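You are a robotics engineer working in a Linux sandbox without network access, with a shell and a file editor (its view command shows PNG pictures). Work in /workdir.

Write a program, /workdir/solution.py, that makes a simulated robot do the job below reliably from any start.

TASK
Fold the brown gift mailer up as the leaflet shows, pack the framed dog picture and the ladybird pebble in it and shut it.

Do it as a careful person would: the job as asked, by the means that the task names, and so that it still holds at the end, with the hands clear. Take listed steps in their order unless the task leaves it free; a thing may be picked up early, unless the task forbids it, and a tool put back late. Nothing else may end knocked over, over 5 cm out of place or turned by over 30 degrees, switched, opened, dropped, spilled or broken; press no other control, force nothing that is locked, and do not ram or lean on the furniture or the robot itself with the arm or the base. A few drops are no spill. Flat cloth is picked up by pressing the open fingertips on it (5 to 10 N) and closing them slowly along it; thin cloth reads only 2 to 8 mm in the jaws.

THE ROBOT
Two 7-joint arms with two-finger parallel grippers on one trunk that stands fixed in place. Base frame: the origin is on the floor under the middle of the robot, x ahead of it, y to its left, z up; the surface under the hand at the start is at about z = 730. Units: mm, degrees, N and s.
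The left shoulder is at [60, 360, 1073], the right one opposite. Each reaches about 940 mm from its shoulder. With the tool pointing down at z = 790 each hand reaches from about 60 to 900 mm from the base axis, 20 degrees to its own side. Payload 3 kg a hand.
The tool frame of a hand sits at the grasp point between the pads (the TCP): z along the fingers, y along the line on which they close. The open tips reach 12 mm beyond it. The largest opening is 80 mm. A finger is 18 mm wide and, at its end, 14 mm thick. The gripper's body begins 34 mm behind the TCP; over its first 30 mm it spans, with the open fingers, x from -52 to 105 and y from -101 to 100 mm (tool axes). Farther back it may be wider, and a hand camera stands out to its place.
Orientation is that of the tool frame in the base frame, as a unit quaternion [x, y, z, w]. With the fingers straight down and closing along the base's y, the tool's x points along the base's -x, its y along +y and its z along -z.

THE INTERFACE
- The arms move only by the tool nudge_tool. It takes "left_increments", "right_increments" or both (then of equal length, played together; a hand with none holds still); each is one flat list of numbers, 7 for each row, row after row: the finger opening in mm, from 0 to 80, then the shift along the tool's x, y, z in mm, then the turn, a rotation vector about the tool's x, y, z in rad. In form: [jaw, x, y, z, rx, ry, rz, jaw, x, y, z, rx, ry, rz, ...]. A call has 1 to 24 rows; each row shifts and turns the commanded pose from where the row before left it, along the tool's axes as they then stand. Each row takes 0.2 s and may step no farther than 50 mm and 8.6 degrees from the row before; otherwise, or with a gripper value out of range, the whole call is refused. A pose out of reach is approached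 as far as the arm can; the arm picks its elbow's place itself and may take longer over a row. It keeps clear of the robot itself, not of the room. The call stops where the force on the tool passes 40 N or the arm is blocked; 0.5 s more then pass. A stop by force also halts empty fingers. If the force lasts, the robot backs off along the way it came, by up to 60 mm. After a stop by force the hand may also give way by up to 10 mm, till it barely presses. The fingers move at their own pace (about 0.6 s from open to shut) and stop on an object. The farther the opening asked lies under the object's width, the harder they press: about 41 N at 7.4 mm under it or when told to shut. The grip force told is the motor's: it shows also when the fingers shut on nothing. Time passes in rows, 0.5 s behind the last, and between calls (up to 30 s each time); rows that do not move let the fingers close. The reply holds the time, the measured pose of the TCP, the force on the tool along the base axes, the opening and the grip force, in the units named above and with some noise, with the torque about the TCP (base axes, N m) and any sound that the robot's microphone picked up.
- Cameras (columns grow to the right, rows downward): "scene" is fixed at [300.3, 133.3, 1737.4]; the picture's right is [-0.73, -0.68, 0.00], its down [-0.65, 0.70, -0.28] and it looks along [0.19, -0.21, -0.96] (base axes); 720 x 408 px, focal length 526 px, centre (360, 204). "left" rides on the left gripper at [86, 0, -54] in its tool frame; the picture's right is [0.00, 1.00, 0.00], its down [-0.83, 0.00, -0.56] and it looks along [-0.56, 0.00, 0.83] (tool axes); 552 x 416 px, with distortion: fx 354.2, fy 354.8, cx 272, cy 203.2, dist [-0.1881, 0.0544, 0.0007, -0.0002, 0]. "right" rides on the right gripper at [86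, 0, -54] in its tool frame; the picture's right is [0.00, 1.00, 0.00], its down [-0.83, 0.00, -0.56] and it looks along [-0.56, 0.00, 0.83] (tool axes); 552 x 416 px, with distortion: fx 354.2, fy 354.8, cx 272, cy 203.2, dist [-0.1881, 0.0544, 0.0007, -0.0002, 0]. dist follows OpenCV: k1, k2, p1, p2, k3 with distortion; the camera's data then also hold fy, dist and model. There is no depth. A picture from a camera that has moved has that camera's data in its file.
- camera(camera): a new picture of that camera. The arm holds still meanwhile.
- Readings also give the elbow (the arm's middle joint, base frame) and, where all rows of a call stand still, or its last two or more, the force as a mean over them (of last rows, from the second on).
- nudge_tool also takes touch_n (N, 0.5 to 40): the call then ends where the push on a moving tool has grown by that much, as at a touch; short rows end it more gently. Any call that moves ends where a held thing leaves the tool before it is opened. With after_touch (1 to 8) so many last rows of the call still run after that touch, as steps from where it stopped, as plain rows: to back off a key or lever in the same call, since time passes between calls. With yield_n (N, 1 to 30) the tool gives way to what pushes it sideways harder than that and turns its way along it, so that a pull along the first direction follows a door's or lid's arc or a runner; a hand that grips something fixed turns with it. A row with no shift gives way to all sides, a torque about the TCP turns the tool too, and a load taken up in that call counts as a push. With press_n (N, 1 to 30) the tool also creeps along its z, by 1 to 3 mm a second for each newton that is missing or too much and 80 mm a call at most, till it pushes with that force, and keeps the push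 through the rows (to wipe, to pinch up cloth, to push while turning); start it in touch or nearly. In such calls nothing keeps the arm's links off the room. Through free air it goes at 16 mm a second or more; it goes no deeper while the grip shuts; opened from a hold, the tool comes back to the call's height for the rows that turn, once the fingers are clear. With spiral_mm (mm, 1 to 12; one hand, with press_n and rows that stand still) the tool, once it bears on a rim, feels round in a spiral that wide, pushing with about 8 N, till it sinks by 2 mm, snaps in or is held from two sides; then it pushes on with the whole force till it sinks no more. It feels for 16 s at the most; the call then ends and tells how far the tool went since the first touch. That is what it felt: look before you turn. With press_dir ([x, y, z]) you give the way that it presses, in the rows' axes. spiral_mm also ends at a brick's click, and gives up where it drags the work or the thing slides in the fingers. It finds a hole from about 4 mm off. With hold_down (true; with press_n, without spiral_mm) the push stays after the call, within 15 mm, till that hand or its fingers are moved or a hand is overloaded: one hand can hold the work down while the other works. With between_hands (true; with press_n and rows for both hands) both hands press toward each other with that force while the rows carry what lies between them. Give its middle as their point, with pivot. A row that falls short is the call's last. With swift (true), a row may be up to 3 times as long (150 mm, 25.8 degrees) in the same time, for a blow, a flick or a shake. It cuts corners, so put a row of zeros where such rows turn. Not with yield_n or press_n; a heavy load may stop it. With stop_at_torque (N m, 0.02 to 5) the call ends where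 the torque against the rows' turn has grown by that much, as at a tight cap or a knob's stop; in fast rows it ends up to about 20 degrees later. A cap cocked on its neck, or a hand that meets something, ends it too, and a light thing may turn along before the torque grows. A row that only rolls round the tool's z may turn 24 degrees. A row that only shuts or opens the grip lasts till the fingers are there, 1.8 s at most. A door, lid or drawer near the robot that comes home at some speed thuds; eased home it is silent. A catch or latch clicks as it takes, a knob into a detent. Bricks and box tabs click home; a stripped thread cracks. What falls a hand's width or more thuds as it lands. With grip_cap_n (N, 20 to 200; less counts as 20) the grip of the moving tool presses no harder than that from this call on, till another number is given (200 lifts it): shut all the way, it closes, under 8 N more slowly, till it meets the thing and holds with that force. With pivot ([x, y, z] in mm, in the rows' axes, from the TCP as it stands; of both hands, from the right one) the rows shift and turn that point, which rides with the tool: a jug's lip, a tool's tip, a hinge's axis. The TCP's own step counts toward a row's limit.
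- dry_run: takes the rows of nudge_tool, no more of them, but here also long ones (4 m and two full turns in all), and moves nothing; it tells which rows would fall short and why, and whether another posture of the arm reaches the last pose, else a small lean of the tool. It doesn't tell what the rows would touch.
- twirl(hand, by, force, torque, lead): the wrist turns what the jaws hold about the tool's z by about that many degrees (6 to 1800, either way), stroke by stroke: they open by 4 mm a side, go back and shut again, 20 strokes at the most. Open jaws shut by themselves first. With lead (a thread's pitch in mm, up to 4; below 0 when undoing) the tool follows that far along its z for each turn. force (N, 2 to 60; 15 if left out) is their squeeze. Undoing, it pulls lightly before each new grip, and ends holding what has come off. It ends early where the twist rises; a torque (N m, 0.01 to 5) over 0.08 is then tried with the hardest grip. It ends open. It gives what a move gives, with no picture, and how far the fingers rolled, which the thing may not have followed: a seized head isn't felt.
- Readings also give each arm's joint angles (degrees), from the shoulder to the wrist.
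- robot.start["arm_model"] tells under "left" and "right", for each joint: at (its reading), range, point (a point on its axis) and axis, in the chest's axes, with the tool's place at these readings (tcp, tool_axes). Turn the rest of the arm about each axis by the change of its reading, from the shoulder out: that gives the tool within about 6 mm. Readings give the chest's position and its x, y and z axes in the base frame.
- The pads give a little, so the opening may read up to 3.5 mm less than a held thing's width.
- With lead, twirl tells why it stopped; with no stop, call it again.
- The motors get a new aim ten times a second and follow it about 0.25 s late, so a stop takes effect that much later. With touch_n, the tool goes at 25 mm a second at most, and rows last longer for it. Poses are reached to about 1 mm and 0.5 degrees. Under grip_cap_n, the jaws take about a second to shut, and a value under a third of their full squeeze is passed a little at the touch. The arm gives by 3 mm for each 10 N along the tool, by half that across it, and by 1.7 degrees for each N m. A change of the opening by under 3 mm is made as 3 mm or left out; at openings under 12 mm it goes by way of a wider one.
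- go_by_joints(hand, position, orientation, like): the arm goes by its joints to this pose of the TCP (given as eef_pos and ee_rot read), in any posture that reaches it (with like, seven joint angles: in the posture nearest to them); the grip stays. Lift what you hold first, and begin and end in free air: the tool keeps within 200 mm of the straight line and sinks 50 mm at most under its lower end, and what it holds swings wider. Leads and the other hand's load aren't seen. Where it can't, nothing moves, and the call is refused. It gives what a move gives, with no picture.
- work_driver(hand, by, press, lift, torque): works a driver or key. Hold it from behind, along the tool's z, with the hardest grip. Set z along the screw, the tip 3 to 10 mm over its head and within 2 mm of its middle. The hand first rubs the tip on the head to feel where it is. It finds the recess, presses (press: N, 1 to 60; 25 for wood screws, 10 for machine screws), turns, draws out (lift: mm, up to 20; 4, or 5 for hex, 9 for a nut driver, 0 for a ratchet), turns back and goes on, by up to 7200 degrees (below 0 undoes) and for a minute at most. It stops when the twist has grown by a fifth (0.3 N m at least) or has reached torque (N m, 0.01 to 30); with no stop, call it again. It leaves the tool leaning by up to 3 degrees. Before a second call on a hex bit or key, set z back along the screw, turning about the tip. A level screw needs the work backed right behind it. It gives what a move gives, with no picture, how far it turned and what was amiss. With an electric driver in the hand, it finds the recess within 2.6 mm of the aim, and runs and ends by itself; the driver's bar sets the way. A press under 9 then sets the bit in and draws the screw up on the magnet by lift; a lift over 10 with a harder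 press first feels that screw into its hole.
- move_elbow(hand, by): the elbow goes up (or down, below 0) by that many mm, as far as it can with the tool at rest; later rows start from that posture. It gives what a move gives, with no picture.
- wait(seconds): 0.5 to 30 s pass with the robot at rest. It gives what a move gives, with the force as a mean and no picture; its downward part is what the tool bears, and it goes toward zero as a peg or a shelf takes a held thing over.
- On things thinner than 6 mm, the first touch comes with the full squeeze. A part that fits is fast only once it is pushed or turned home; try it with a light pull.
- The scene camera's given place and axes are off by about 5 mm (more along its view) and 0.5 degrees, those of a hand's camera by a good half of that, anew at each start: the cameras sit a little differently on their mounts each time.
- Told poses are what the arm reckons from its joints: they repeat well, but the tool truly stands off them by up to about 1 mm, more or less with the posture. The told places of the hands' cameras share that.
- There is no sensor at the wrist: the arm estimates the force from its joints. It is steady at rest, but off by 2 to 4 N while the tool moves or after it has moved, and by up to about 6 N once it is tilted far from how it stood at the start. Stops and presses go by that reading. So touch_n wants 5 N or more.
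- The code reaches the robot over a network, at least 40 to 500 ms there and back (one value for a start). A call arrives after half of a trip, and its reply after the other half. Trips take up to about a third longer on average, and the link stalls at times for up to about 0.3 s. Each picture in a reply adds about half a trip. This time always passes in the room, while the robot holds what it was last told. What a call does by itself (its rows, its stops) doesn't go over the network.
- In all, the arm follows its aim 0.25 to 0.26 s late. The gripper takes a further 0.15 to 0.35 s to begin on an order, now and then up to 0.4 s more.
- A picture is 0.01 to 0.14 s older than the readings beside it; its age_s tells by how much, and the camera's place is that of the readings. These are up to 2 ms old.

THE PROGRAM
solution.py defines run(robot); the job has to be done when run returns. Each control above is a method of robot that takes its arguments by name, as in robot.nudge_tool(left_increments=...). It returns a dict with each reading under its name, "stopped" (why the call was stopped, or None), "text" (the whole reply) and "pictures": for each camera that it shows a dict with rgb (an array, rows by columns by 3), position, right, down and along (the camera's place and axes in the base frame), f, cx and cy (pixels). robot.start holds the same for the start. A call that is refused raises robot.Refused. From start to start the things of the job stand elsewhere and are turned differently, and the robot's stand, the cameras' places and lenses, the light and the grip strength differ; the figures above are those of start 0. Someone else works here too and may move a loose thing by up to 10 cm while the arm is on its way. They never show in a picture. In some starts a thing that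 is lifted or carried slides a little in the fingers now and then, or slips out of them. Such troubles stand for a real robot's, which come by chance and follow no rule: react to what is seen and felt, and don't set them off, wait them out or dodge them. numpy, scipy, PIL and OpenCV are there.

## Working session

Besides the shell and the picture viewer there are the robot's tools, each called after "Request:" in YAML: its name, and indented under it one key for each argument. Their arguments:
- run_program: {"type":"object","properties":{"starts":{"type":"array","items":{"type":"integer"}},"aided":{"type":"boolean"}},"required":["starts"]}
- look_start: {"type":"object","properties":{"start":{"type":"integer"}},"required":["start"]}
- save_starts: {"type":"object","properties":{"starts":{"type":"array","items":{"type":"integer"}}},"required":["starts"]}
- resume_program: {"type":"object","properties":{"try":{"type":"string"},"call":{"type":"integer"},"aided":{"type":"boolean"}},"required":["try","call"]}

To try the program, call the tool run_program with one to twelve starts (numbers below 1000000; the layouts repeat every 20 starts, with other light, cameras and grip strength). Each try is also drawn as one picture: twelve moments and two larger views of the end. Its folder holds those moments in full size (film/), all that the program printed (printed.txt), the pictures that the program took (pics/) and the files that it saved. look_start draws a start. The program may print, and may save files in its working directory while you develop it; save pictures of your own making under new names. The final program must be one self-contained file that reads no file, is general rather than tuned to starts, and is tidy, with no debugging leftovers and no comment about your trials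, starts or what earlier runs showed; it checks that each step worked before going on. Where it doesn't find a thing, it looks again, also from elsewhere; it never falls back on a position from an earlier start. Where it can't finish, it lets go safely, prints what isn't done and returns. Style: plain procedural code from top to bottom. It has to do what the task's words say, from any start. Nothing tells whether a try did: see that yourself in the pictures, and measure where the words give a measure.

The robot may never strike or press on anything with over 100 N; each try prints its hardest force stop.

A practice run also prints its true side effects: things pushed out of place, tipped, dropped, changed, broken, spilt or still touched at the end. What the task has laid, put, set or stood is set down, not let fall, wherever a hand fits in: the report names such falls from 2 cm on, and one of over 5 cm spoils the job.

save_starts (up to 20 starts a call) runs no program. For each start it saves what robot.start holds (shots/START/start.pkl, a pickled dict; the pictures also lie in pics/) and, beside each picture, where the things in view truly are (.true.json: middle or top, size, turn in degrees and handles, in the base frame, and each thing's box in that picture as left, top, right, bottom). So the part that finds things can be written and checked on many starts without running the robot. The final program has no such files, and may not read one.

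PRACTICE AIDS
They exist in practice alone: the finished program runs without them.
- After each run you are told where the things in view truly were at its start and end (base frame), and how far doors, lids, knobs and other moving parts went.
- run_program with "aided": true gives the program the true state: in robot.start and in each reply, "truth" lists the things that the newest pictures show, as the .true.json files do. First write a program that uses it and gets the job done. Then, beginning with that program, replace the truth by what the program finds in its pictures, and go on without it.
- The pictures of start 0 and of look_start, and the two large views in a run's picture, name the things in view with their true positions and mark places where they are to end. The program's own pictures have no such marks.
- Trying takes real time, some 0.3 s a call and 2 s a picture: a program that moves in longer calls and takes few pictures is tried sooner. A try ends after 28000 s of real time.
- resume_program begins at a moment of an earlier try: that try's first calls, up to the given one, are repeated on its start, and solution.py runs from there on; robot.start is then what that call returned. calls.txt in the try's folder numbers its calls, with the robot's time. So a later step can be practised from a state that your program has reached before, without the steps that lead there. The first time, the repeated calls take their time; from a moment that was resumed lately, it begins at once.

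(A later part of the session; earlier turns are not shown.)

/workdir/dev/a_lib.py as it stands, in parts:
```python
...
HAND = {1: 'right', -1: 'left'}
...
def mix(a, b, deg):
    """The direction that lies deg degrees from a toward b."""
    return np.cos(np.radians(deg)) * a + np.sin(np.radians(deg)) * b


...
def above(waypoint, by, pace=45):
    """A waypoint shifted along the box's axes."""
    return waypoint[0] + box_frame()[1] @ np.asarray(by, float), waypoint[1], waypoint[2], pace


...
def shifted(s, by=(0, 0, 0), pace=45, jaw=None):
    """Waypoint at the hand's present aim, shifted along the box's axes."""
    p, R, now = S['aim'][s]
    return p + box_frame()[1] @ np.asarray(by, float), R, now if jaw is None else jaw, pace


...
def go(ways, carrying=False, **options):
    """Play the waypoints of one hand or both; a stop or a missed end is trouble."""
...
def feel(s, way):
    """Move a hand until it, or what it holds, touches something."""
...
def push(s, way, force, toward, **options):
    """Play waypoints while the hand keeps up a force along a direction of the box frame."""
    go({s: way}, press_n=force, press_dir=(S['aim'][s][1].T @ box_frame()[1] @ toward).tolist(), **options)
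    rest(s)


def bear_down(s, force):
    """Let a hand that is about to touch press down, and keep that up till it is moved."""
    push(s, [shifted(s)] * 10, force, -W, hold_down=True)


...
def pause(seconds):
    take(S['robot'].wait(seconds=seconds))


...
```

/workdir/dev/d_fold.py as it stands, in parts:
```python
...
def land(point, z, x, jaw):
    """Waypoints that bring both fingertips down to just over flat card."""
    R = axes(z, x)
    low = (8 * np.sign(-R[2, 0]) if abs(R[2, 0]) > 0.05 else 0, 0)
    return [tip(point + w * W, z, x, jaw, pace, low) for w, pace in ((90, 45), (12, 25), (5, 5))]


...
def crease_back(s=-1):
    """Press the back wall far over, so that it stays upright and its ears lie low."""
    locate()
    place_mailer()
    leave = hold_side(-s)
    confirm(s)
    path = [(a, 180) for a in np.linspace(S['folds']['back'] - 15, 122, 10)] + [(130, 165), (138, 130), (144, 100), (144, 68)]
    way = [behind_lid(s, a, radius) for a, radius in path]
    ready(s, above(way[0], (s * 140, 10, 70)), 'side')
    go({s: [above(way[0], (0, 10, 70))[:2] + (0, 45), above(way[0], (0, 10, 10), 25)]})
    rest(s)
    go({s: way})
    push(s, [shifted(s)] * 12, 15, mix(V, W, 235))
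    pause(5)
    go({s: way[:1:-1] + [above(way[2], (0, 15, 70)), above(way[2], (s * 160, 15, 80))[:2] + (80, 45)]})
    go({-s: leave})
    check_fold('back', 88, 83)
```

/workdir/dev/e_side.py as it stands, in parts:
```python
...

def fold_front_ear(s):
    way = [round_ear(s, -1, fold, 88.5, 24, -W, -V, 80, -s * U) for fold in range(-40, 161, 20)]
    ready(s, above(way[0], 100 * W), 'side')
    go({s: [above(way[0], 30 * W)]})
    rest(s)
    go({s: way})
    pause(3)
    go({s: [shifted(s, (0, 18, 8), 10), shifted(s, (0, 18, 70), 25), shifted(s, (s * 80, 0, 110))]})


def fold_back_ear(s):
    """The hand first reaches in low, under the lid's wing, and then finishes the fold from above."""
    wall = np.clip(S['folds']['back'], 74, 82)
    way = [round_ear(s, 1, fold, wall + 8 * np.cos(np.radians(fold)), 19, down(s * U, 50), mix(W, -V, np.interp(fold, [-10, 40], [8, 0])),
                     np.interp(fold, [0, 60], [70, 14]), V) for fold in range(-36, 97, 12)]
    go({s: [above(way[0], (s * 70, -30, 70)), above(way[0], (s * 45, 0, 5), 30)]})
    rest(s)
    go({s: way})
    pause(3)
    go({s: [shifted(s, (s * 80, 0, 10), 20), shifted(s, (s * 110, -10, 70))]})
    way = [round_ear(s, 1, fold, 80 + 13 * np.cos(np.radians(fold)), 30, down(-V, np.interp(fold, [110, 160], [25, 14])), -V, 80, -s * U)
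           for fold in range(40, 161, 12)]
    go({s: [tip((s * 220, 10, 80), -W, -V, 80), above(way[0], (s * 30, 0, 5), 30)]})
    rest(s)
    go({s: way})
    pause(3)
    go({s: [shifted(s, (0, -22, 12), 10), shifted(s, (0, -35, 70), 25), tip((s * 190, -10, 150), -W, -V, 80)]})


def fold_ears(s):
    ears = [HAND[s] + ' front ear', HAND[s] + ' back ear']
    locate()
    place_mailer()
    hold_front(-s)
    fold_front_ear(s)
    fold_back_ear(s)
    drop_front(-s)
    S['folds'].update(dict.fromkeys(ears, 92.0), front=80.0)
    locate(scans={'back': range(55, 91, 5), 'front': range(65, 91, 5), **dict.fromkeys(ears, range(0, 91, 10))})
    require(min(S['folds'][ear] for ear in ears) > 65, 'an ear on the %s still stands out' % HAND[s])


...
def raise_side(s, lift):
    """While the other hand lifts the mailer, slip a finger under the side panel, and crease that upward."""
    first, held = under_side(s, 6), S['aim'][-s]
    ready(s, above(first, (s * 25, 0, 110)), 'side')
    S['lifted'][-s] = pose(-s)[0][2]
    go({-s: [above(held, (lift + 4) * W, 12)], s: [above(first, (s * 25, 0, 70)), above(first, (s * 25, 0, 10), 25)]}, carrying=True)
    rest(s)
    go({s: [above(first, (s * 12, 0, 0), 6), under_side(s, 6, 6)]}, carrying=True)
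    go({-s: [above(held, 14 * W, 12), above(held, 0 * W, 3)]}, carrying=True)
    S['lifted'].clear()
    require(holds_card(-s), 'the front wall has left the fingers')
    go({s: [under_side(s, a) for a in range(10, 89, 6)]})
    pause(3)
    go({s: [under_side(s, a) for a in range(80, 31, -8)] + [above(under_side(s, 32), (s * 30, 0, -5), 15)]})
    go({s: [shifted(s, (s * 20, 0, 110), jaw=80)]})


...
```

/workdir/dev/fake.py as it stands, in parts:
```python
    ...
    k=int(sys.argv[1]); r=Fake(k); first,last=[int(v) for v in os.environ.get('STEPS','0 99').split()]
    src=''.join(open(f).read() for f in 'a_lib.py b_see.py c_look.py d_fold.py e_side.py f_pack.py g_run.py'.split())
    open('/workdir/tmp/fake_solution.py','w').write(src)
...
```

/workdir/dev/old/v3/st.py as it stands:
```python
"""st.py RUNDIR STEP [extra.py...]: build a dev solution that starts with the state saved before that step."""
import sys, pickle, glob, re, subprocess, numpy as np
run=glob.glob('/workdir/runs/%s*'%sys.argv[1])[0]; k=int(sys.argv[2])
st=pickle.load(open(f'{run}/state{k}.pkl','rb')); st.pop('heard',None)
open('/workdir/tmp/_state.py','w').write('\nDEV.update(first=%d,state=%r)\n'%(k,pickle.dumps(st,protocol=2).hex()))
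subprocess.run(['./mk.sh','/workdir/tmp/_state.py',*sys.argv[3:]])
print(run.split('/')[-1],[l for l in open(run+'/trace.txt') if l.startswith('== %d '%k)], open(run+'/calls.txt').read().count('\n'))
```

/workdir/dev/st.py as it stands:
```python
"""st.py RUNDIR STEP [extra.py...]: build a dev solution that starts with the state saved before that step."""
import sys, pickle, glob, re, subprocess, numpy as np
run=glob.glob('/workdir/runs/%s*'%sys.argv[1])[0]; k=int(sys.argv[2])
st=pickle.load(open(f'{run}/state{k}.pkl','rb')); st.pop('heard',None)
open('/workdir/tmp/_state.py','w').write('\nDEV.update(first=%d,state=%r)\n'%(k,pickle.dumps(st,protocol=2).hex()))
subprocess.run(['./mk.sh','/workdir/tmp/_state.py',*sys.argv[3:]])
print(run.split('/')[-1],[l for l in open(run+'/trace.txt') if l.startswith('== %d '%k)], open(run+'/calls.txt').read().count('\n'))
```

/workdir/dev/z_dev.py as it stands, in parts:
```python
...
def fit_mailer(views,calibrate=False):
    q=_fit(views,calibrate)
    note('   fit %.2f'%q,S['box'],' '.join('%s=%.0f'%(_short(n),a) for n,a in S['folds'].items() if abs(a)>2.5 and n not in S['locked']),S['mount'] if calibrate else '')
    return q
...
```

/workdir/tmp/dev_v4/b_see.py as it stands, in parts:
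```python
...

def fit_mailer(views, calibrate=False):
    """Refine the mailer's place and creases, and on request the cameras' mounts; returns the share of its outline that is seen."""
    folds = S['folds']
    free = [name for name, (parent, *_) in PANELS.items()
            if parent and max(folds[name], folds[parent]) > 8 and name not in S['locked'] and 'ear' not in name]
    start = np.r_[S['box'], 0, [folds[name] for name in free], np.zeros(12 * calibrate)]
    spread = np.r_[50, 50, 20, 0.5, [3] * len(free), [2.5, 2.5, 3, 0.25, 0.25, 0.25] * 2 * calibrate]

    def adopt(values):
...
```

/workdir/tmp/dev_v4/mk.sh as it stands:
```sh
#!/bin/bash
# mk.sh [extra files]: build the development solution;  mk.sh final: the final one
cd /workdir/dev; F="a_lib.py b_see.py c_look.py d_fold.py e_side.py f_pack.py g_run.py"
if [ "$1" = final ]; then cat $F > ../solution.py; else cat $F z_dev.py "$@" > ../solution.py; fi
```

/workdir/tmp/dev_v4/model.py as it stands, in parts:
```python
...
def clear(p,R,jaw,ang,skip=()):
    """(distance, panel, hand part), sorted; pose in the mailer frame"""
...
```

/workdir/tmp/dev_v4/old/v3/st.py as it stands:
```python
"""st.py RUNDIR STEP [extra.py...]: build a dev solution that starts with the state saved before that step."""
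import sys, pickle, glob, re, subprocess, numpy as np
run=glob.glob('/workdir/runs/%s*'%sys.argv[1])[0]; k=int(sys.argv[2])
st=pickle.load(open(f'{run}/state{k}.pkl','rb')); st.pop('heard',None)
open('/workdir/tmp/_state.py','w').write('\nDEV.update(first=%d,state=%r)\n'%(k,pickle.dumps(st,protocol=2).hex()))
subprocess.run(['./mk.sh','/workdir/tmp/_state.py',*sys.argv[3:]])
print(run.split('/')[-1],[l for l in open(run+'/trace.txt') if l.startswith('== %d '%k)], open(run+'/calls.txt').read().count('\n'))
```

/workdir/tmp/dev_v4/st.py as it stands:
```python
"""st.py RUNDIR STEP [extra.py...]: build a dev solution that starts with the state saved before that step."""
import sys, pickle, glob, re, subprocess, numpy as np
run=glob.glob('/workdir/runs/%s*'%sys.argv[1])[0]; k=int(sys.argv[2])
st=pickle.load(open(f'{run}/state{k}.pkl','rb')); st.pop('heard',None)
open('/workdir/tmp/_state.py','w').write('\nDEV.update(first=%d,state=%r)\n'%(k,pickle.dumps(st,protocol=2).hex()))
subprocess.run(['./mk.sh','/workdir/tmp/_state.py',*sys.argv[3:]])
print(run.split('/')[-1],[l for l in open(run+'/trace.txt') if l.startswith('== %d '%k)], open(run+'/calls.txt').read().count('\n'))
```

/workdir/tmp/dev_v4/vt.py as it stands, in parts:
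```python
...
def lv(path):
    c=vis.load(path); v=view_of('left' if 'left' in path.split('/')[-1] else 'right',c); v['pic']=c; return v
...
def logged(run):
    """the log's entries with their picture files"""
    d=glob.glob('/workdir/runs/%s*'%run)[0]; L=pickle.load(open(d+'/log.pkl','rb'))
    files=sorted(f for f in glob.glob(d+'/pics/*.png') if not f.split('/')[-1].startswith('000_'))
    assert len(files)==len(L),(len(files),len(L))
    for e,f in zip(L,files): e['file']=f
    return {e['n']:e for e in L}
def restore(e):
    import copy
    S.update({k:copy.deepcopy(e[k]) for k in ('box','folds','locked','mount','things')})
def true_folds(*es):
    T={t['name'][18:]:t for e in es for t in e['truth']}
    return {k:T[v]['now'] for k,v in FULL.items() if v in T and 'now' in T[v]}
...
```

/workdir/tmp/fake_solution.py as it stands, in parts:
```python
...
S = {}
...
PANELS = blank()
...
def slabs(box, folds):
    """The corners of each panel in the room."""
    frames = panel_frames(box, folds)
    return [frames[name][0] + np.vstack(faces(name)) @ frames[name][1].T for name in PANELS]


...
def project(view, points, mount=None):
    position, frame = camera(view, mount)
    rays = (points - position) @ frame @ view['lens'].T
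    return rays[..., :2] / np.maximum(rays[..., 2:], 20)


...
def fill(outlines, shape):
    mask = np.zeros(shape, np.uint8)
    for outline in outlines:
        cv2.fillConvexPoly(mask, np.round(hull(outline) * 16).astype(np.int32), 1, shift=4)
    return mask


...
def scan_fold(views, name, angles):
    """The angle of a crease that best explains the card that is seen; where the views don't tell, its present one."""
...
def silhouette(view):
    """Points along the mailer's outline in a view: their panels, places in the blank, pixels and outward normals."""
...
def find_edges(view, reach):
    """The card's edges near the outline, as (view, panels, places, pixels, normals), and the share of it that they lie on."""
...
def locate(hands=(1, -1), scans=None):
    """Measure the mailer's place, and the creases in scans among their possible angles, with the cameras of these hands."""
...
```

```bash
cd /workdir/dev; cat vt.py; cat /workdir/tmp/mont.py; python3 /workdir/tmp/mont.py 2 063_start106:188 063_start106:189 063_start106:157 063_start106:158
```

```text
"""Offline vision helpers: exec the library and load logged pictures."""
import sys,glob,pickle,json,time,numpy as np,cv2
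import vis
from model import layouts
exec(open('/workdir/dev/a_lib.py').read()+open('/workdir/dev/b_see.py').read())
np.set_printoptions(precision=1, suppress=True, linewidth=170)
def reset():
    S.update(folds=dict.fromkeys(PANELS,0.0),things={},mount={n:np.zeros(6) for n in HAND.values()}); set_box(470,0,-90)
def lv(path):
    c=vis.load(path); v=view_of('left' if 'left' in path.split('/')[-1] else 'right',c); v['pic']=c; return v
def shown(v):
    p=v['pic']; K=np.array([[p['f'],0,p['cx']],[0,p['fy'],p['cy']],[0,0,1]])
    g=cv2.initUndistortRectifyMap(K,p['dist'],None,v['lens'],(660,480),cv2.CV_32FC1)
    return np.ascontiguousarray(cv2.remap(p['rgb'],*g,cv2.INTER_LINEAR)[:,:,::-1])
def draw(v,k=1):
    im=cv2.resize(shown(v),None,fx=k,fy=k,interpolation=cv2.INTER_CUBIC)
    for q in silhouette(v)[2]: cv2.circle(im,tuple(np.round(((q+.5)*k-.5)*16).astype(int)),16,(255,0,0),-1,cv2.LINE_AA,4)
    for q in find_edges(v,3)[0][3]: cv2.circle(im,tuple(np.round(((q+.5)*k-.5)*16).astype(int)),12,(0,255,0),-1,cv2.LINE_AA,4)
    return im
CEN={'':(0,0),'front wall':(0,-81),'back wall':(0,81),'lid':(0,161),'tuck flap':(0,236)}
def flat_truth(things):
    """sub-mm pose of the flat blank from the rounded part centres"""
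    T={t['name'][18:]:t for t in things if t['name'].startswith('brown') and 'centre' in t}
    if '' not in T: return None
    ref=dict(CEN)
    for s,n in HAND.items():
        for k,(u,v) in {'outer wall':(113,0),'wall top':(146,0),'inner wall':(177.6,0),'front ear':(102.4,-79.7),'back ear':(102.4,79.7),'lid wing':(93.3,160.2)}.items(): ref[n+' '+k]=(s*u,v)
    ks=[k for k in ref if k in T and abs(T[k]['centre'][2]-731)<1.5]
    A=np.array([ref[k] for k in ks],float); B=np.array([T[k]['centre'][:2] for k in ks],float)
    f=lambda b:(b[:2]+A@turn(W,b[2])[:2,:2].T-B).ravel()
    r=least_squares(f,[*T['']['centre'][:2],T['']['yaw']]); return r.x,np.abs(r.fun).max()
FULL={'front':'front wall','back':'back wall','lid':'lid','tuck':'tuck flap',**{h+' '+a:h+' '+b for h in ('left','right') for a,b in (('front ear','front ear'),('back ear','back ear'),('outer','outer wall'),('top','wall top'),('inner','inner wall'),('wing','lid wing'))}}
def logged(run):
    """the log's entries with their picture files"""
    d=glob.glob('/workdir/runs/%s*'%run)[0]; L=pickle.load(open(d+'/log.pkl','rb'))
    files=sorted(f for f in glob.glob(d+'/pics/*.png') if not f.split('/')[-1].startswith('000_'))
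    assert len(files)==len(L),(len(files),len(L))
    for e,f in zip(L,files): e['file']=f
    return {e['n']:e for e in L}
def restore(e):
    import copy
    S.update({k:copy.deepcopy(e[k]) for k in ('box','folds','locked','mount','things')})
def true_folds(*es):
    T={t['name'][18:]:t for e in es for t in e['truth']}
    return {k:T[v]['now'] for k,v in FULL.items() if v in T and 'now' in T[v]}
def cardmap(v): return cv2.cvtColor(((v['card']+1)*127).astype(np.uint8),cv2.COLOR_GRAY2BGR)
import sys,cv2,numpy as np
sys.path.insert(0,'/workdir/dev')
from vt import *
def mont(items,out,cols=2,w=552):
    ims=[]
    for run,n in items:
        L=logged(run); e=L[n]; im=cv2.imread(e['file']); im=cv2.resize(im,(w,int(w*416/552)))
        cv2.putText(im,'%s #%d'%(run,n),(4,16),0,0.5,(0,0,255),1); ims.append(im)
    while len(ims)%cols: ims.append(np.zeros_like(ims[0]))
    cv2.imwrite(out,np.vstack([np.hstack(ims[i:i+cols]) for i in range(0,len(ims),cols)]))
if __name__=='__main__':
    mont([(a.split(':')[0],int(a.split(':')[1])) for a in sys.argv[2:]],'/workdir/tmp/m.png',int(sys.argv[1]))
```

View /workdir/tmp/m.png

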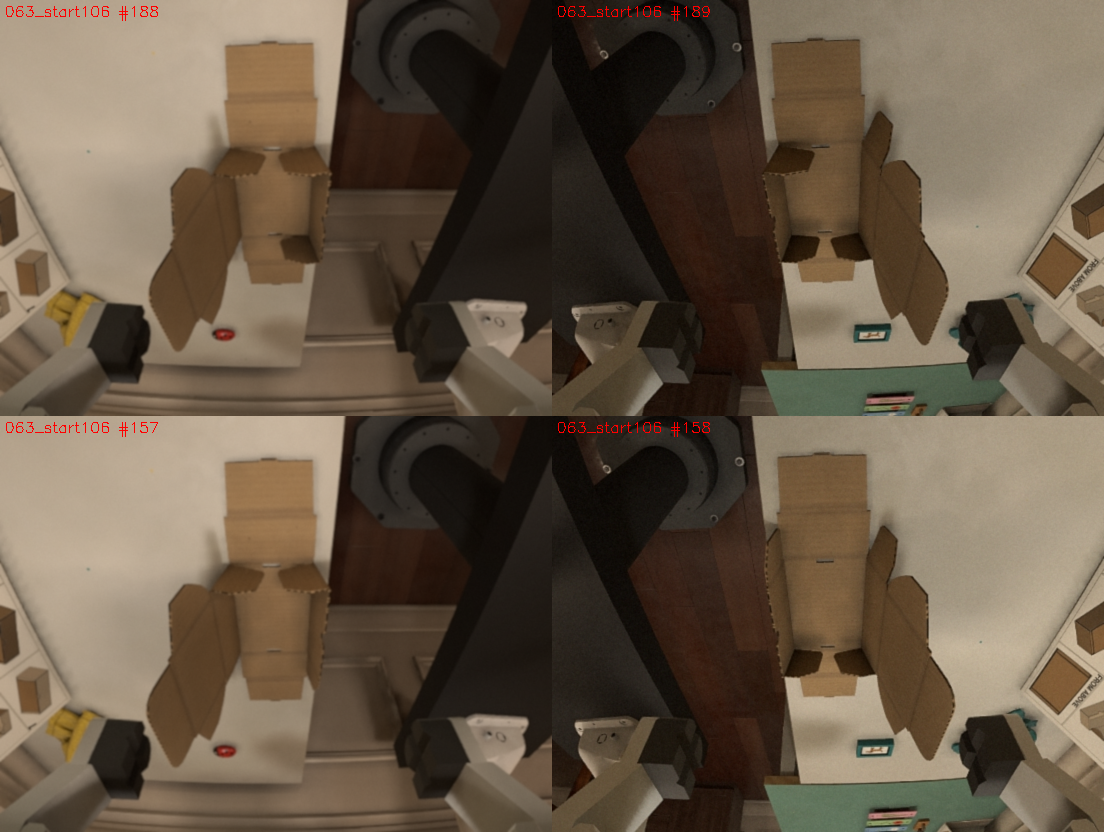

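```bash
cd /workdir/dev; cat > /workdir/tmp/ears.py <<'EOF'
import sys; sys.path.insert(0,'/workdir/dev')
from vt import *
import os
for d in sorted(glob.glob('/workdir/runs/058_*')+glob.glob('/workdir/runs/063_*')):
    run=os.path.basename(d)
    try: L=logged(run)
    except Exception as e: print(run,'skip',e); continue
    out=[]
    for n,e in L.items():
        if e['where'].startswith('fold_ears') and e['cam']=='right' and n+1 in L and L[n+1]['cam']=='left' and e['where'].count('>')==2:
            restore(e); vs=[lv(e['file']),lv(L[n+1]['file'])]
            tf=true_folds(e,L[n+1])
            S['folds']['back']=S['folds']['back'] if S['folds']['right back ear']<45 else 74.
            q=fit_mailer(vs)
            r=[]
            for ear in ('right front ear','right back ear','left front ear','left back ear'):
                keep=S['folds'][ear]; S['folds'][ear]=92.
                def match(angle):
                    corners=slabs(S['box'],{**S['folds'],ear:angle})
                    return sum((fill([project(v,p) for p in corners],v['card'].shape)*v['card']).sum() for v in vs)
                A=list(range(-30,61,10)); m=np.array([match(a) for a in A])-match(92)
                a=scan_fold(vs,ear,range(-30,91,10)); S['folds'][ear]=keep
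                r.append('%4d(%4s,%5d)'%(a,'%.0f'%tf[ear] if ear in tf else '?',m[:5].max()))
            print(run,n,'%.2f'%q,*r)
EOF
python3 /workdir/tmp/ears.py
```

```text
058_start100 111 0.84    0(   0,  591)  -10( -10,  431)    0(   0,  589)  -10( -10,  396)
058_start100 137 0.75   92(  92, -543)   92(  92, -738)    0(   0,  580)  -20( -10, 1124)
058_start100 140 0.75   92(  92, -532)   92(  92, -712)    0(   0,  565)  -20( -10, 1108)
058_start100 166 0.77   92(  92, -524)   92(  92, -683)   92(  93, -567)   92(  91, -102)
058_start101 129 0.92    0(   0, 1037)  -10( -13,  434)    0(  -0, 1008)  -10( -13,  526)
058_start101 155 0.85   92(  95, -501)   92(  88, -650)    0(  -0,  584)  -10( -13,  997)
058_start101 158 0.82   92(  95, -504)   92(  88, -658)    0(  -0,  564)  -10( -13, 1000)
058_start101 184 0.83   92(  94, -470)   92(  88, -657)   92(  94, -471)   92(  93, -111)
058_start103 132 0.87    0(  -0,  869)  -10( -12,  487)    0(   0,  824)  -10( -12,  485)
058_start103 158 0.84   92(  93, -446)   92(  92, -675)    0(   0,  499)  -20( -12, 1197)
058_start103 161 0.82   92(  93, -439)   92(  92, -704)    0(   0,  488)  -20( -12, 1190)
058_start103 187 0.87   92(  93, -427)   92(  92, -644)   92(  94, -375)   92(  91, -181)
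058_start105 134 0.91    0(   0,  910)  -10( -12,  466)    0(   0,  827)  -10( -12,  506)
058_start105 160 0.85   92(  94, -446)   92(  91, -703)    0(   0,  496)  -20( -12, 1343)
058_start105 163 0.86   92(  94, -453)   92(  91, -702)    0(   0,  506)  -20( -12, 1336)
058_start105 189 0.90   92(  94, -438)   92(  91, -650)   92(  95, -361)   92(  91,  -76)
058_start107 111 0.85    0(   0,  837)  -10( -11,  450)    0(   0,  918)  -10( -11,  528)
058_start107 137 0.78   92(  92, -521)   92(  91, -676)    0(   0,  634)  -20( -11, 1271)
058_start107 140 0.79   92(  92, -515)   92(  91, -657)    0(   0,  630)  -20( -11, 1285)
058_start107 166 0.82   92(  92, -497)   92(  91, -569)   92(  94, -475)   92(  94,  -51)
058_start109 113 0.88    0(   0,  928)  -10( -13,  422)    0(   0,  953)  -10( -13,  503)
058_start109 139 0.82   92(  94, -456)   92(  92, -644)    0(   0,  533)  -20( -13, 1397)
058_start109 142 0.82   92(  94, -454)   92(  92, -658)    0(   0,  540)  -20( -13, 1388)
058_start109 168 0.86   92(  93, -449)   92(  92, -622)   92(  94, -421)  -30(  92,  277)
058_start110 106 0.85    0(   0,  985)  -10( -13,  430)    0(  -0,  961)  -10( -13,  520)
058_start110 132 0.82   92(  91, -552)   92(  93, -661)    0(  -0,  569)  -10( -13, 1027)
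058_start110 135 0.83   92(  91, -528)   92(  93, -690)    0(  -0,  559)  -10( -13, 1067)
058_start110 161 0.86   92(  91, -529)   92(  93, -639)   92(  93, -396)   92(  92, -111)
058_start114 127 0.68    0(   0, 1062)  -10( -12,  439)    0(   0,  991)  -10( -12,  501)
058_start114 153 0.82   92(  95, -427)   92(  93, -625)    0(   0,  452)  -10( -12,  967)
058_start114 156 0.84   92(  95, -436)   92(  93, -625)    0(   0,  479)  -10( -12,  981)
058_start114 182 0.85   92(  95, -428)   92(  92, -676)   92(  93, -415)   92(  92, -117)
058_start115 95 0.90    0(  -0,  896)  -10( -11,  391)    0(   0,  881)  -10( -11,  416)
058_start115 121 0.88   92(  92, -565)   92(  92, -625)    0(   0,  660)  -10( -11, 1049)
058_start115 124 0.87   92(  92, -567)   92(  92, -618)    0(   0,  661)  -10( -11, 1055)
058_start115 150 0.89   92(  92, -576)   92(  92, -577)   92(  94, -523)   92(  93, -231)
063_start105 129 0.91    0(   0,  784)  -20( -21,  530)    0(   0,  760)  -20( -21,  523)
063_start105 157 0.85   92(  94, -408)   92(  94, -521)    0(   0,  529)  -30( -20, 1211)
063_start105 160 0.84   92(  94, -405)   92(  94, -529)    0(   0,  517)  -30( -20, 1233)
063_start105 188 0.89   92(  94, -406)   92(  94, -504)   92(  93, -394)   92(  92,   24)
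063_start106 129 0.72  -30(   0, 1091)  -20( -20,  509)  -30(   0, 1193)  -20( -20,  557)
063_start106 157 0.76   92(  95, -222)   92(  93, -575)  -30(   0, 1029)  -20( -20, 1109)
063_start106 160 0.76   92(  95, -189)   92(  93, -569)  -30(   0, 1021)  -20( -20, 1115)
063_start106 188 0.81   92(  94,  -99)   92(  93, -541)  -30(  94,  484)  -20( -23, 1075)
063_start109 129 0.88    0(  -1,  722)  -20( -19,  462)    0(  -1,  732)  -20( -19,  495)
063_start109 157 0.85   92(  94, -317)   92(  93, -551)    0(  -1,  522)  -30( -19, 1410)
063_start109 160 0.85   92(  94, -323)   92(  93, -558)    0(  -1,  545)  -30( -19, 1425)
063_start109 188 0.84   92(  94, -310)   92(  93, -652)   92(  94, -356)  -30(  89,  236)
063_start112 156 0.85    0(  -0,  554)  -10( -15,  425)  -30( -29, 1037)  -10( -15,  427)
063_start112 184 0.81   92(  93, -499)   92(  92, -527)  -30( -29, 1056)  -20( -15, 1146)
063_start112 187 0.81   92(  93, -498)   92(  92, -533)  -30( -29, 1055)  -20( -15, 1150)
063_start112 215 0.88   92(  93, -515)   92(  91, -554)   92(  94, -528)   92(  92,  136)
```

```bash
cd /workdir/dev; cat > /workdir/tmp/ears.py <<'EOF'
import sys; sys.path.insert(0,'/workdir/dev')
from vt import *
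import os
names=list(PANELS)
def job(run):
    try: L=logged(run)
    except Exception as e: return ''
    out=[]
    for n,e in L.items():
        if e['where'].startswith('fold_ears') and e['cam']=='right' and n+1 in L and L[n+1]['cam']=='left' and e['where'].count('>')==2:
            restore(e); vs=[lv(e['file']),lv(L[n+1]['file'])]
            tf=true_folds(e,L[n+1])
            if S['folds']['right back ear']<45 or e['where'].split('>')[0]==min(x['where'].split('>')[0] for x in L.values() if x['where'].startswith('fold_ears')): continue
            q=fit_mailer(vs)
            for nm,A in (('back',range(55,91,5)),('front',range(65,91,5))): S['folds'][nm]=scan_fold(vs,nm,A)
            q=fit_mailer(vs)
            r=[]
            for ear in ('right front ear','right back ear','left front ear','left back ear'):
                keep=S['folds'][ear]; S['folds'][ear]=92.
                def match(angle):
                    corners=slabs(S['box'],{**S['folds'],ear:angle})
                    return sum((fill([project(v,p) for p in corners],v['card'].shape)*v['card']).sum() for v in vs)
                A=list(range(-30,61,5)); m=np.array([match(a) for a in A])-match(92)
                q0=np.mean([find_edges(v,3)[1] for v in vs])
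                S['folds'][ear]=a=A[m[:9].argmax()]
                q1=np.mean([find_edges(v,3)[1] for v in vs])
                k=sum((find_edges(v,3)[0][1]==names.index(ear)).sum() for v in vs); tot=sum((silhouette(v)[0]==names.index(ear)).sum() for v in vs)
                S['folds'][ear]=keep
                r.append('|%4s %4d %5d %+.2f %2d/%2d'%('%.0f'%tf[ear] if ear in tf else '?',a,m[:9].max(),q1-q0,k,tot))
            out.append(' '.join(map(str,[run[:3]+run[9:],n,'%.2f'%q,'b%.0f'%S['folds']['back'],*r])))
    return '\n'.join(out)
from multiprocessing import Pool
for o in Pool(4).map(job,[os.path.basename(d) for d in sorted(glob.glob('/workdir/runs/058_*')+glob.glob('/workdir/runs/063_*'))]): print(o)
EOF
nproc; python3 /workdir/tmp/ears.py
```

```text
2
058100 137 0.75 b68 |  92   10  -543 -0.03  3/14 |  92   10  -739 -0.03  2/14 |   0    0   580 +0.04 18/18 | -10  -15  1189 +0.01 16/20
058100 166 0.77 b70 |  92   10  -525 -0.03  3/14 |  92   10  -685 -0.03  2/14 |  93   10  -567 -0.01  2/14 |  91  -30  -101 -0.04  1/15
058101 155 0.85 b71 |  95   10  -501 -0.03  3/13 |  88   10  -657 -0.04  2/13 |  -0    0   585 +0.04 18/18 | -13  -15  1093 +0.04 17/17
058101 184 0.83 b71 |  94   10  -474 -0.04  4/13 |  88   10  -661 -0.04  2/13 |  94   10  -472 -0.01  3/13 |  93   10  -112 -0.04  2/13
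058103 158 0.84 b68 |  93   10  -446 -0.03  2/12 |  92   10  -675 -0.03  2/14 |   0    0   499 +0.04 18/18 | -12  -15  1238 +0.04 18/19
058103 187 0.87 b70 |  93   10  -427 -0.03  2/12 |  92   10  -644 -0.02  2/13 |  94   10  -375 -0.02  4/12 |  91   10  -181 -0.04  1/14
058105 160 0.85 b67 |  94   10  -446 -0.03  3/12 |  91   10  -701 -0.03  2/14 |   0    0   496 +0.04 18/18 | -12  -20  1343 -0.00 18/21
058105 189 0.90 b68 |  94   10  -438 -0.03  3/12 |  91   10  -651 -0.03  2/14 |  95   10  -357 -0.03  4/12 |  91  -30   -81 -0.05  1/15

058107 137 0.78 b67 |  92   10  -521 -0.02  3/14 |  91   10  -677 -0.03  1/14 |   0    0   633 +0.04 18/18 | -11  -15  1346 +0.03 17/19
058107 166 0.82 b71 |  92   10  -497 -0.03  3/13 |  91   10  -569 -0.04  2/13 |  94   10  -475 -0.01  3/14 |  94  -10   -52 -0.04  1/15
058109 139 0.82 b68 |  94   10  -456 -0.03  3/13 |  92   10  -657 -0.04  2/14 |   0    0   533 +0.03 18/18 | -13  -20  1399 +0.01 15/21
058109 168 0.86 b69 |  93   10  -445 -0.04  2/12 |  92   10  -624 -0.04  2/14 |  94   10  -419 -0.03  4/12 |  92  -30   277 -0.04  1/15
058110 132 0.83 b67 |  91   10  -552 -0.03  2/13 |  93   10  -661 -0.03  2/14 |  -0    0   568 +0.04 19/19 | -13  -15  1123 +0.04 17/17
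058110 161 0.86 b69 |  91   10  -527 -0.03  3/13 |  93   10  -641 -0.03  2/13 |  93   10  -396 -0.03  4/13 |  92   10  -111 -0.04  2/14
058114 153 0.84 b71 |  95   10  -419 -0.02  3/12 |  93   10  -658 -0.03  2/13 |   0    0   457 +0.04 18/18 | -12  -15   981 +0.02 17/17
058114 182 0.85 b69 |  95   10  -428 -0.03  3/12 |  92   10  -676 -0.03  2/14 |  93   10  -415 -0.01  3/12 |  92   10  -119 -0.03  2/14
058115 121 0.88 b68 |  92   10  -569 -0.03  2/14 |  92   10  -625 -0.03  2/14 |   0    0   660 +0.04 19/19 | -11  -15  1055 +0.02 18/18
058115 150 0.89 b69 |  92   10  -577 -0.03  2/14 |  92   10  -578 -0.03  2/13 |  94   10  -526 -0.03  3/14 |  93   10  -230 -0.02  1/14
063105 157 0.85 b73 |  94   10  -408 -0.03  4/12 |  94   10  -521 -0.03  2/12 |   0    0   529 +0.04 18/18 | -20  -25  1254 +0.03 13/15
063105 188 0.89 b74 |  94   10  -406 -0.03  4/12 |  94   10  -501 -0.03  2/12 |  93   10  -394 -0.04  4/12 |  92  -30    23 -0.04  0/13
063106 157 0.76 b73 |  95  -30  -221 -0.04  4/24 |  93   10  -575 -0.03  2/12 |   0  -30  1029 -0.04  4/25 | -20  -20  1103 +0.03 21/21
063106 188 0.80 b74 |  94  -30   -93 -0.05  3/24 |  93   10  -537 -0.04  2/12 |  94  -30   486 -0.07  3/25 | -23  -20  1076 +0.00 21/21
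063109 157 0.85 b72 |  94   10  -315 -0.03  3/11 |  93   10  -554 -0.03  1/12 |  -1    0   521 +0.04 17/17 | -19  -30  1412 +0.01 10/15
063109 188 0.84 b69 |  94   10  -310 -0.03  3/11 |  93   10  -654 -0.04  2/14 |  94   10  -356 -0.02  4/12 |  89  -30   235 -0.05  1/15
063112 184 0.81 b72 |  93   10  -500 -0.04  4/14 |  92   10  -526 -0.04  2/12 | -29  -30  1055 +0.04 24/24 | -15  -20  1146 +0.02 20/21
063112 215 0.88 b71 |  93   10  -514 -0.04  4/14 |  91   10  -554 -0.04  2/12 |  94   10  -529 -0.02  3/14 |  92  -30   133 -0.05  1/15
```

```bash
cd /workdir/dev; cp -r . /tmp/dev_bak 2>/dev/null; mkdir -p old/v5 && cp [a-g]_*.py old/v5/; python3 - <<'EOF'
import re
def sub(f,a,b):
    t=open(f).read(); assert t.count(a)==1,(f,a,t.count(a)); open(f,'w').write(t.replace(a,b))
sub('b_see.py','''def fit_mailer(views, calibrate=False):''','''def trace_fold(views, name, angles):
    """Set a crease to the angle at which its panel's outline shows in the views; where it shows at none, leave it."""
    def edges(angle):
        S['folds'][name] = angle
        return sum(np.sum(find_edges(view, 3)[0][1] == list(PANELS).index(name)) for view in views)

    before, best = S['folds'][name], max(angles, key=edges)
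    S['folds'][name] = best if edges(best) > 10 else before


def fit_mailer(views, calibrate=False):''')
sub('e_side.py','''    locate(scans={'back': range(55, 91, 5), 'front': range(65, 91, 5), **dict.fromkeys(ears, range(0, 91, 10))})
''','''    views = locate(scans={'back': range(55, 91, 5), 'front': range(65, 91, 5)})
    for ear in ears:
        trace_fold(views, ear, range(-45, 31, 5))
''')
sub('e_side.py','''for fold in range(-40, 161, 20)]''','''for fold in np.linspace(start, 160, 11)]''')
sub('e_side.py','''def fold_front_ear(s):
''','''def fold_front_ear(s):
    start = min(S['folds'][HAND[s] + ' front ear'] - 20, -40)
''')
sub('e_side.py','''    wall = np.clip(S['folds']['back'], 74, 82)
''','''    wall, start = np.clip(S['folds']['back'], 74, 82), min(S['folds'][HAND[s] + ' back ear'] - 26, -38)
''')
sub('e_side.py','''for fold in range(-36, 97, 12)]''','''for fold in np.linspace(start, 96, 12)]''')
sub('e_side.py','''    go({-s: [above(held, 14 * W, 12), above(held, 0 * W, 3)]}, carrying=True)
    S['lifted'].clear()
''','''    go({-s: [above(held, 20 * W, 12)]}, carrying=True)
    feel(-s, [above(held, -2 * W, 3)])
    S['lifted'].clear()
    go({-s: [shifted(-s, -4.5 * W, 2)]})
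''')
sub('d_fold.py','''    """Waypoints that bring both fingertips down to just over flat card."""''','''    """Waypoints that bring both fingertips down onto flat card."""''')
sub('d_fold.py','''((90, 45), (12, 25), (5, 5))]''','''((90, 45), (12, 25), (6, 6), (0, 2))]''')
sub('d_fold.py','''(144, 100), (144, 68)]''','''(144, 100), (146, 68)]''')
sub('d_fold.py','''    push(s, [shifted(s)] * 12, 15, mix(V, W, 235))
    pause(5)
''','''    pause(8)
''')
sub('a_lib.py','''Let a hand that is about to touch press down''','''Let a hand that is in touch press down''')
EOF
cat > /workdir/tmp/ears.py <<'EOF'
import sys; sys.path.insert(0,'/workdir/dev')
from vt import *
import os
names=list(PANELS)
def job(run):
    try: L=logged(run)
    except Exception as e: return ''
    out=[]
    for n,e in L.items():
        if e['where'].startswith('fold_ears') and e['cam']=='right' and n+1 in L and L[n+1]['cam']=='left' and e['where'].count('>')==2:
            restore(e); vs=[lv(e['file']),lv(L[n+1]['file'])]
            tf=true_folds(e,L[n+1])
            if S['folds']['right back ear']<45 or e['where'].split('>')[0]==min(x['where'].split('>')[0] for x in L.values() if x['where'].startswith('fold_ears')): continue
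            q=fit_mailer(vs)
            for nm,A in (('back',range(55,91,5)),('front',range(65,91,5))): S['folds'][nm]=scan_fold(vs,nm,A)
            q=fit_mailer(vs)
            r=[]; t=time.time()
            for ear in ('right front ear','right back ear','left front ear','left back ear'):
                keep=S['folds'][ear]; K=[]; A=list(range(-45,31,5))
                for a in A:
                    S['folds'][ear]=a
                    K.append(sum((find_edges(v,3)[0][1]==names.index(ear)).sum() for v in vs))
                S['folds'][ear]=keep
                r.append('|%4s %4d %2d'%('%.0f'%tf[ear] if ear in tf else '?',A[np.argmax(K)],max(K)))
            out.append(' '.join(map(str,[run[:3]+run[9:],n,'%.2f'%q,'b%.0f'%S['folds']['back'],*r,'%.1fs'%(time.time()-t)])))
    return '\n'.join(out)
from multiprocessing import Pool
for o in Pool(2).map(job,[os.path.basename(d) for d in sorted(glob.glob('/workdir/runs/058_*')+glob.glob('/workdir/runs/063_*'))]): print(o)
EOF
python3 /workdir/tmp/ears.py
```

```text
058100 137 0.75 b68 |  92   30  5 |  92  -20  3 |   0   -5 19 | -10  -15 16 2.6s
058100 166 0.77 b70 |  92   25  6 |  92   30  4 |  93   30  5 |  91   30  4 2.6s
058101 155 0.85 b71 |  95   25  6 |  88   30  5 |  -0   -5 19 | -13  -20 21 2.6s
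058101 184 0.83 b71 |  94   25  5 |  88   30  5 |  94   25  5 |  93  -15  5 2.5s
058103 158 0.84 b68 |  93   20  4 |  92  -25  3 |   0   -5 19 | -12  -20 19 2.6s
058103 187 0.87 b70 |  93   20  4 |  92   30  5 |  94   20  5 |  91   30  5 2.6s
058105 160 0.85 b67 |  94   25  5 |  91  -25  3 |   0   -5 19 | -12  -20 18 2.6s
058105 189 0.90 b68 |  94   25  5 |  91   30  5 |  95   10  4 |  91  -20  3 2.6s

058107 137 0.78 b67 |  92   25  5 |  91  -25  3 |   0   -5 19 | -11  -20 18 2.6s
058107 166 0.82 b71 |  92   25  6 |  91   30  5 |  94   25  5 |  94   30  5 2.5s
058109 139 0.82 b68 |  94   25  5 |  92  -25  3 |   0   -5 19 | -13  -20 15 2.6s
058109 168 0.86 b69 |  93   20  5 |  92   30  4 |  94   10  4 |  92   30  4 2.6s
058110 132 0.83 b67 |  91   25  5 |  93   30  5 |  -0   -5 19 | -13  -20 21 2.8s
058110 161 0.86 b69 |  91   25  5 |  93   30  5 |  93   20  6 |  92  -20  3 2.5s
058114 153 0.84 b71 |  95  -25  5 |  93   30  5 |   0    0 18 | -12  -20 21 2.6s
058114 182 0.85 b69 |  95  -20  6 |  92   30  5 |  93   25  5 |  92    5  3 2.5s
058115 121 0.88 b68 |  92   25  5 |  92   30  5 |   0   -5 19 | -11  -20 21 2.5s
058115 150 0.89 b69 |  92   25  5 |  92   30  5 |  94   25  6 |  93  -15  5 2.6s
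063105 157 0.85 b73 |  94   20  6 |  94   25  4 |   0   -5 19 | -20  -20 19 2.6s
063105 188 0.89 b74 |  94   20  6 |  94   15  4 |  93   20  5 |  92   25  5 2.6s
063106 157 0.76 b73 |  95  -20  6 |  93   30  5 |   0   -5 13 | -20  -20 21 2.6s
063106 188 0.80 b74 |  94  -20  7 |  93   15  4 |  94   25  5 | -23  -20 21 2.5s
063109 157 0.85 b72 |  94    5  5 |  93   30  5 |  -1   -5 19 | -19  -20 14 2.5s
063109 188 0.84 b69 |  94    5  5 |  93   30  4 |  94   10  4 |  89   30  6 2.5s
063112 184 0.81 b72 |  93   25  6 |  92   30  5 | -29  -35 24 | -15  -20 20 2.4s
063112 215 0.88 b71 |  93   25  6 |  91   30  5 |  94   25  5 |  92   30  5 2.4s
```

```bash
cd /workdir/dev; echo "DEV.update(last=9)" > /workdir/tmp/last9.py; python3 st.py 063_start106 5 /workdir/tmp/last9.py
```

```text
063_start106 ['== 5 crease the back wall from call 95\n'] 372
```

Request:
resume_program:
  try: "063_start106"
  call: 95
  aided: true

```text
start 106: the program ran to its end; ended at 518 s after 158 calls; force stops 0; side effects: none; picture: runs/064_start106/film.png
truly, at the start (base frame, mm): brown gift mailer middle [524.0, -48.0, 731.0], turned -79.0 degrees; framed dog picture middle [671.0, -284.0, 738.0], turned -162.0 degrees; brown gift mailer inside top [528.0, -47.0, 733.0], turned -79.0 degrees; ladybird pebble middle [665.0, 275.0, 740.0], turned -77.0 degrees; brown gift mailer right inner wall middle [559.0, -222.0, 731.0], turned to -0.0 degrees (shut 90.0, open 0.0); brown gift mailer right front ear middle [466.0, -164.0, 731.0], turned to -0.0 degrees (shut 90.0, open 0.0); brown gift mailer right wall top middle [553.0, -191.0, 731.0], turned to -0.0 degrees (shut 90.0, open 0.0); brown gift mailer right outer wall middle [546.0, -158.0, 731.0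], turned to -0.0 degrees (shut 90.0, open 0.0); brown gift mailer right back ear middle [622.0, -132.0, 731.0], turned to 0.0 degrees (shut 90.0, open 0.0); brown gift mailer front wall middle [445.0, -64.0, 731.0], turned to 0.0 degrees (shut 90.0, open 0.0); yellow painted t-shirt middle [846.0, 359.0, 762.0], its own corners (two of the hem, then the upper outer ends) [[767.0, 355.0, 731.0], [839.0, 363.0, 731.0], [895.0, 261.0, 731.0], [791.0, 436.0, 731.0]], the middle of its top edge [930.0, 337.0, 735.0], 20% lying open; brown gift mailer left lid wing middle [663.0, 76.0, 731.0], turned to 0.0 degrees (shut 90.0, open 0.0); brown gift mailer left inner wall middle [489.0, 127.0, 731.0], turned to -0.0 degrees (shut 90.0, open 0.0); brown gift mailer left back ear middle [582.0, 69.0, 731.0], turned to 0.0 degrees (shut 90.0, open 0.0); brown gift mailer left wall top middle [495.0, 95.0, 731.0], turned to -0.0 degrees (shut 90.0, open 0.0); brown gift mailer back wall middle [603.0, -32.0, 731.0], turned to -0.0 degrees (shut 90.0, open 0.0)
truly, at the end (base frame, mm): brown gift mailer middle [466.0, 3.0, 731.0], turned -87.0 degrees; framed dog picture middle [568.0, -395.0, 738.0], turned -180.0 degrees; brown gift mailer inside top [470.0, 4.0, 733.0], turned -87.0 degrees; ladybird pebble middle [571.0, 396.0, 740.0], turned -1.0 degrees; brown gift mailer right lid wing middle [522.0, -88.0, 841.0], turned to -0.3 degrees (shut 90.0, open 0.0); brown gift mailer right wall top middle [469.0, -77.0, 791.0], turned to 88.7 degrees (shut 90.0, open 0.0); brown gift mailer left lid wing middle [513.0, 99.0, 841.0], turned to -0.1 degrees (shut 90.0, open 0.0); brown gift mailer right outer wall middle [470.0, -80.0, 761.0], turned to 89.5 degrees (shut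 90.0, open 0.0); brown gift mailer right inner wall middle [469.0, -73.0, 762.0], turned to 90.6 degrees (shut 90.0, open 0.0); brown gift mailer right front ear middle [440.0, -78.0, 760.0], turned to 89.4 degrees (shut 90.0, open 0.0); brown gift mailer right back ear middle [499.0, -75.0, 760.0], turned to 89.4 degrees (shut 90.0, open 0.0); brown gift mailer left wall top middle [462.0, 84.0, 791.0], turned to 89.2 degrees (shut 90.0, open 0.0); brown gift mailer left outer wall middle [462.0, 87.0, 761.0], turned to 89.5 degrees (shut 90.0, open 0.0); brown gift mailer tuck flap middle [515.0, 6.0, 916.0], turned to 1.3 degrees (shut 90.0, open 0.0); brown gift mailer lid middle [517.0, 6.0, 840.0], turned to 1.7 degrees (shut 90.0, open 0.0); brown gift mailer front wall middle [414.0, 1.0, 761.0], turned to 89.4 degrees (shut 90.0, open 0.0)
truly, parts that move: brown gift mailer right inner wall turns from 90 (shut) to 0 (open) degrees: -0 at the start, -0 to 102.1 on the way, 90.6 at the end; brown gift mailer right front ear turns from 90 (shut) to 0 (open) degrees: -0 at the start, -0 to 160.7 on the way, 89.4 at the end; brown gift mailer right wall top turns from 90 (shut) to 0 (open) degrees: -0 at the start, -0.5 to 99.4 on the way, 88.7 at the end; brown gift mailer right outer wall turns from 90 (shut) to 0 (open) degrees: -0 at the start, -1.6 to 90.4 on the way, 89.5 at the end; brown gift mailer right back ear turns from 90 (shut) to 0 (open) degrees: 0 at the start, -16 to 163.2 on the way, 89.4 at the end; brown gift mailer front wall turns from 90 (shut) to 0 (open) degrees: 0 at the start, 0 to 129.8 on the way, 89.4 at the end; brown gift mailer left lid wing turns from 90 (shut) to 0 (open) degrees: 0 at the start, -0.1 to 0.3 on the way, -0.1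 at the end; brown gift mailer left inner wall turns from 90 (shut) to 0 (open) degrees: -0 at the start, -0 to 106 on the way, 90.1 at the end
END t 517.9
```

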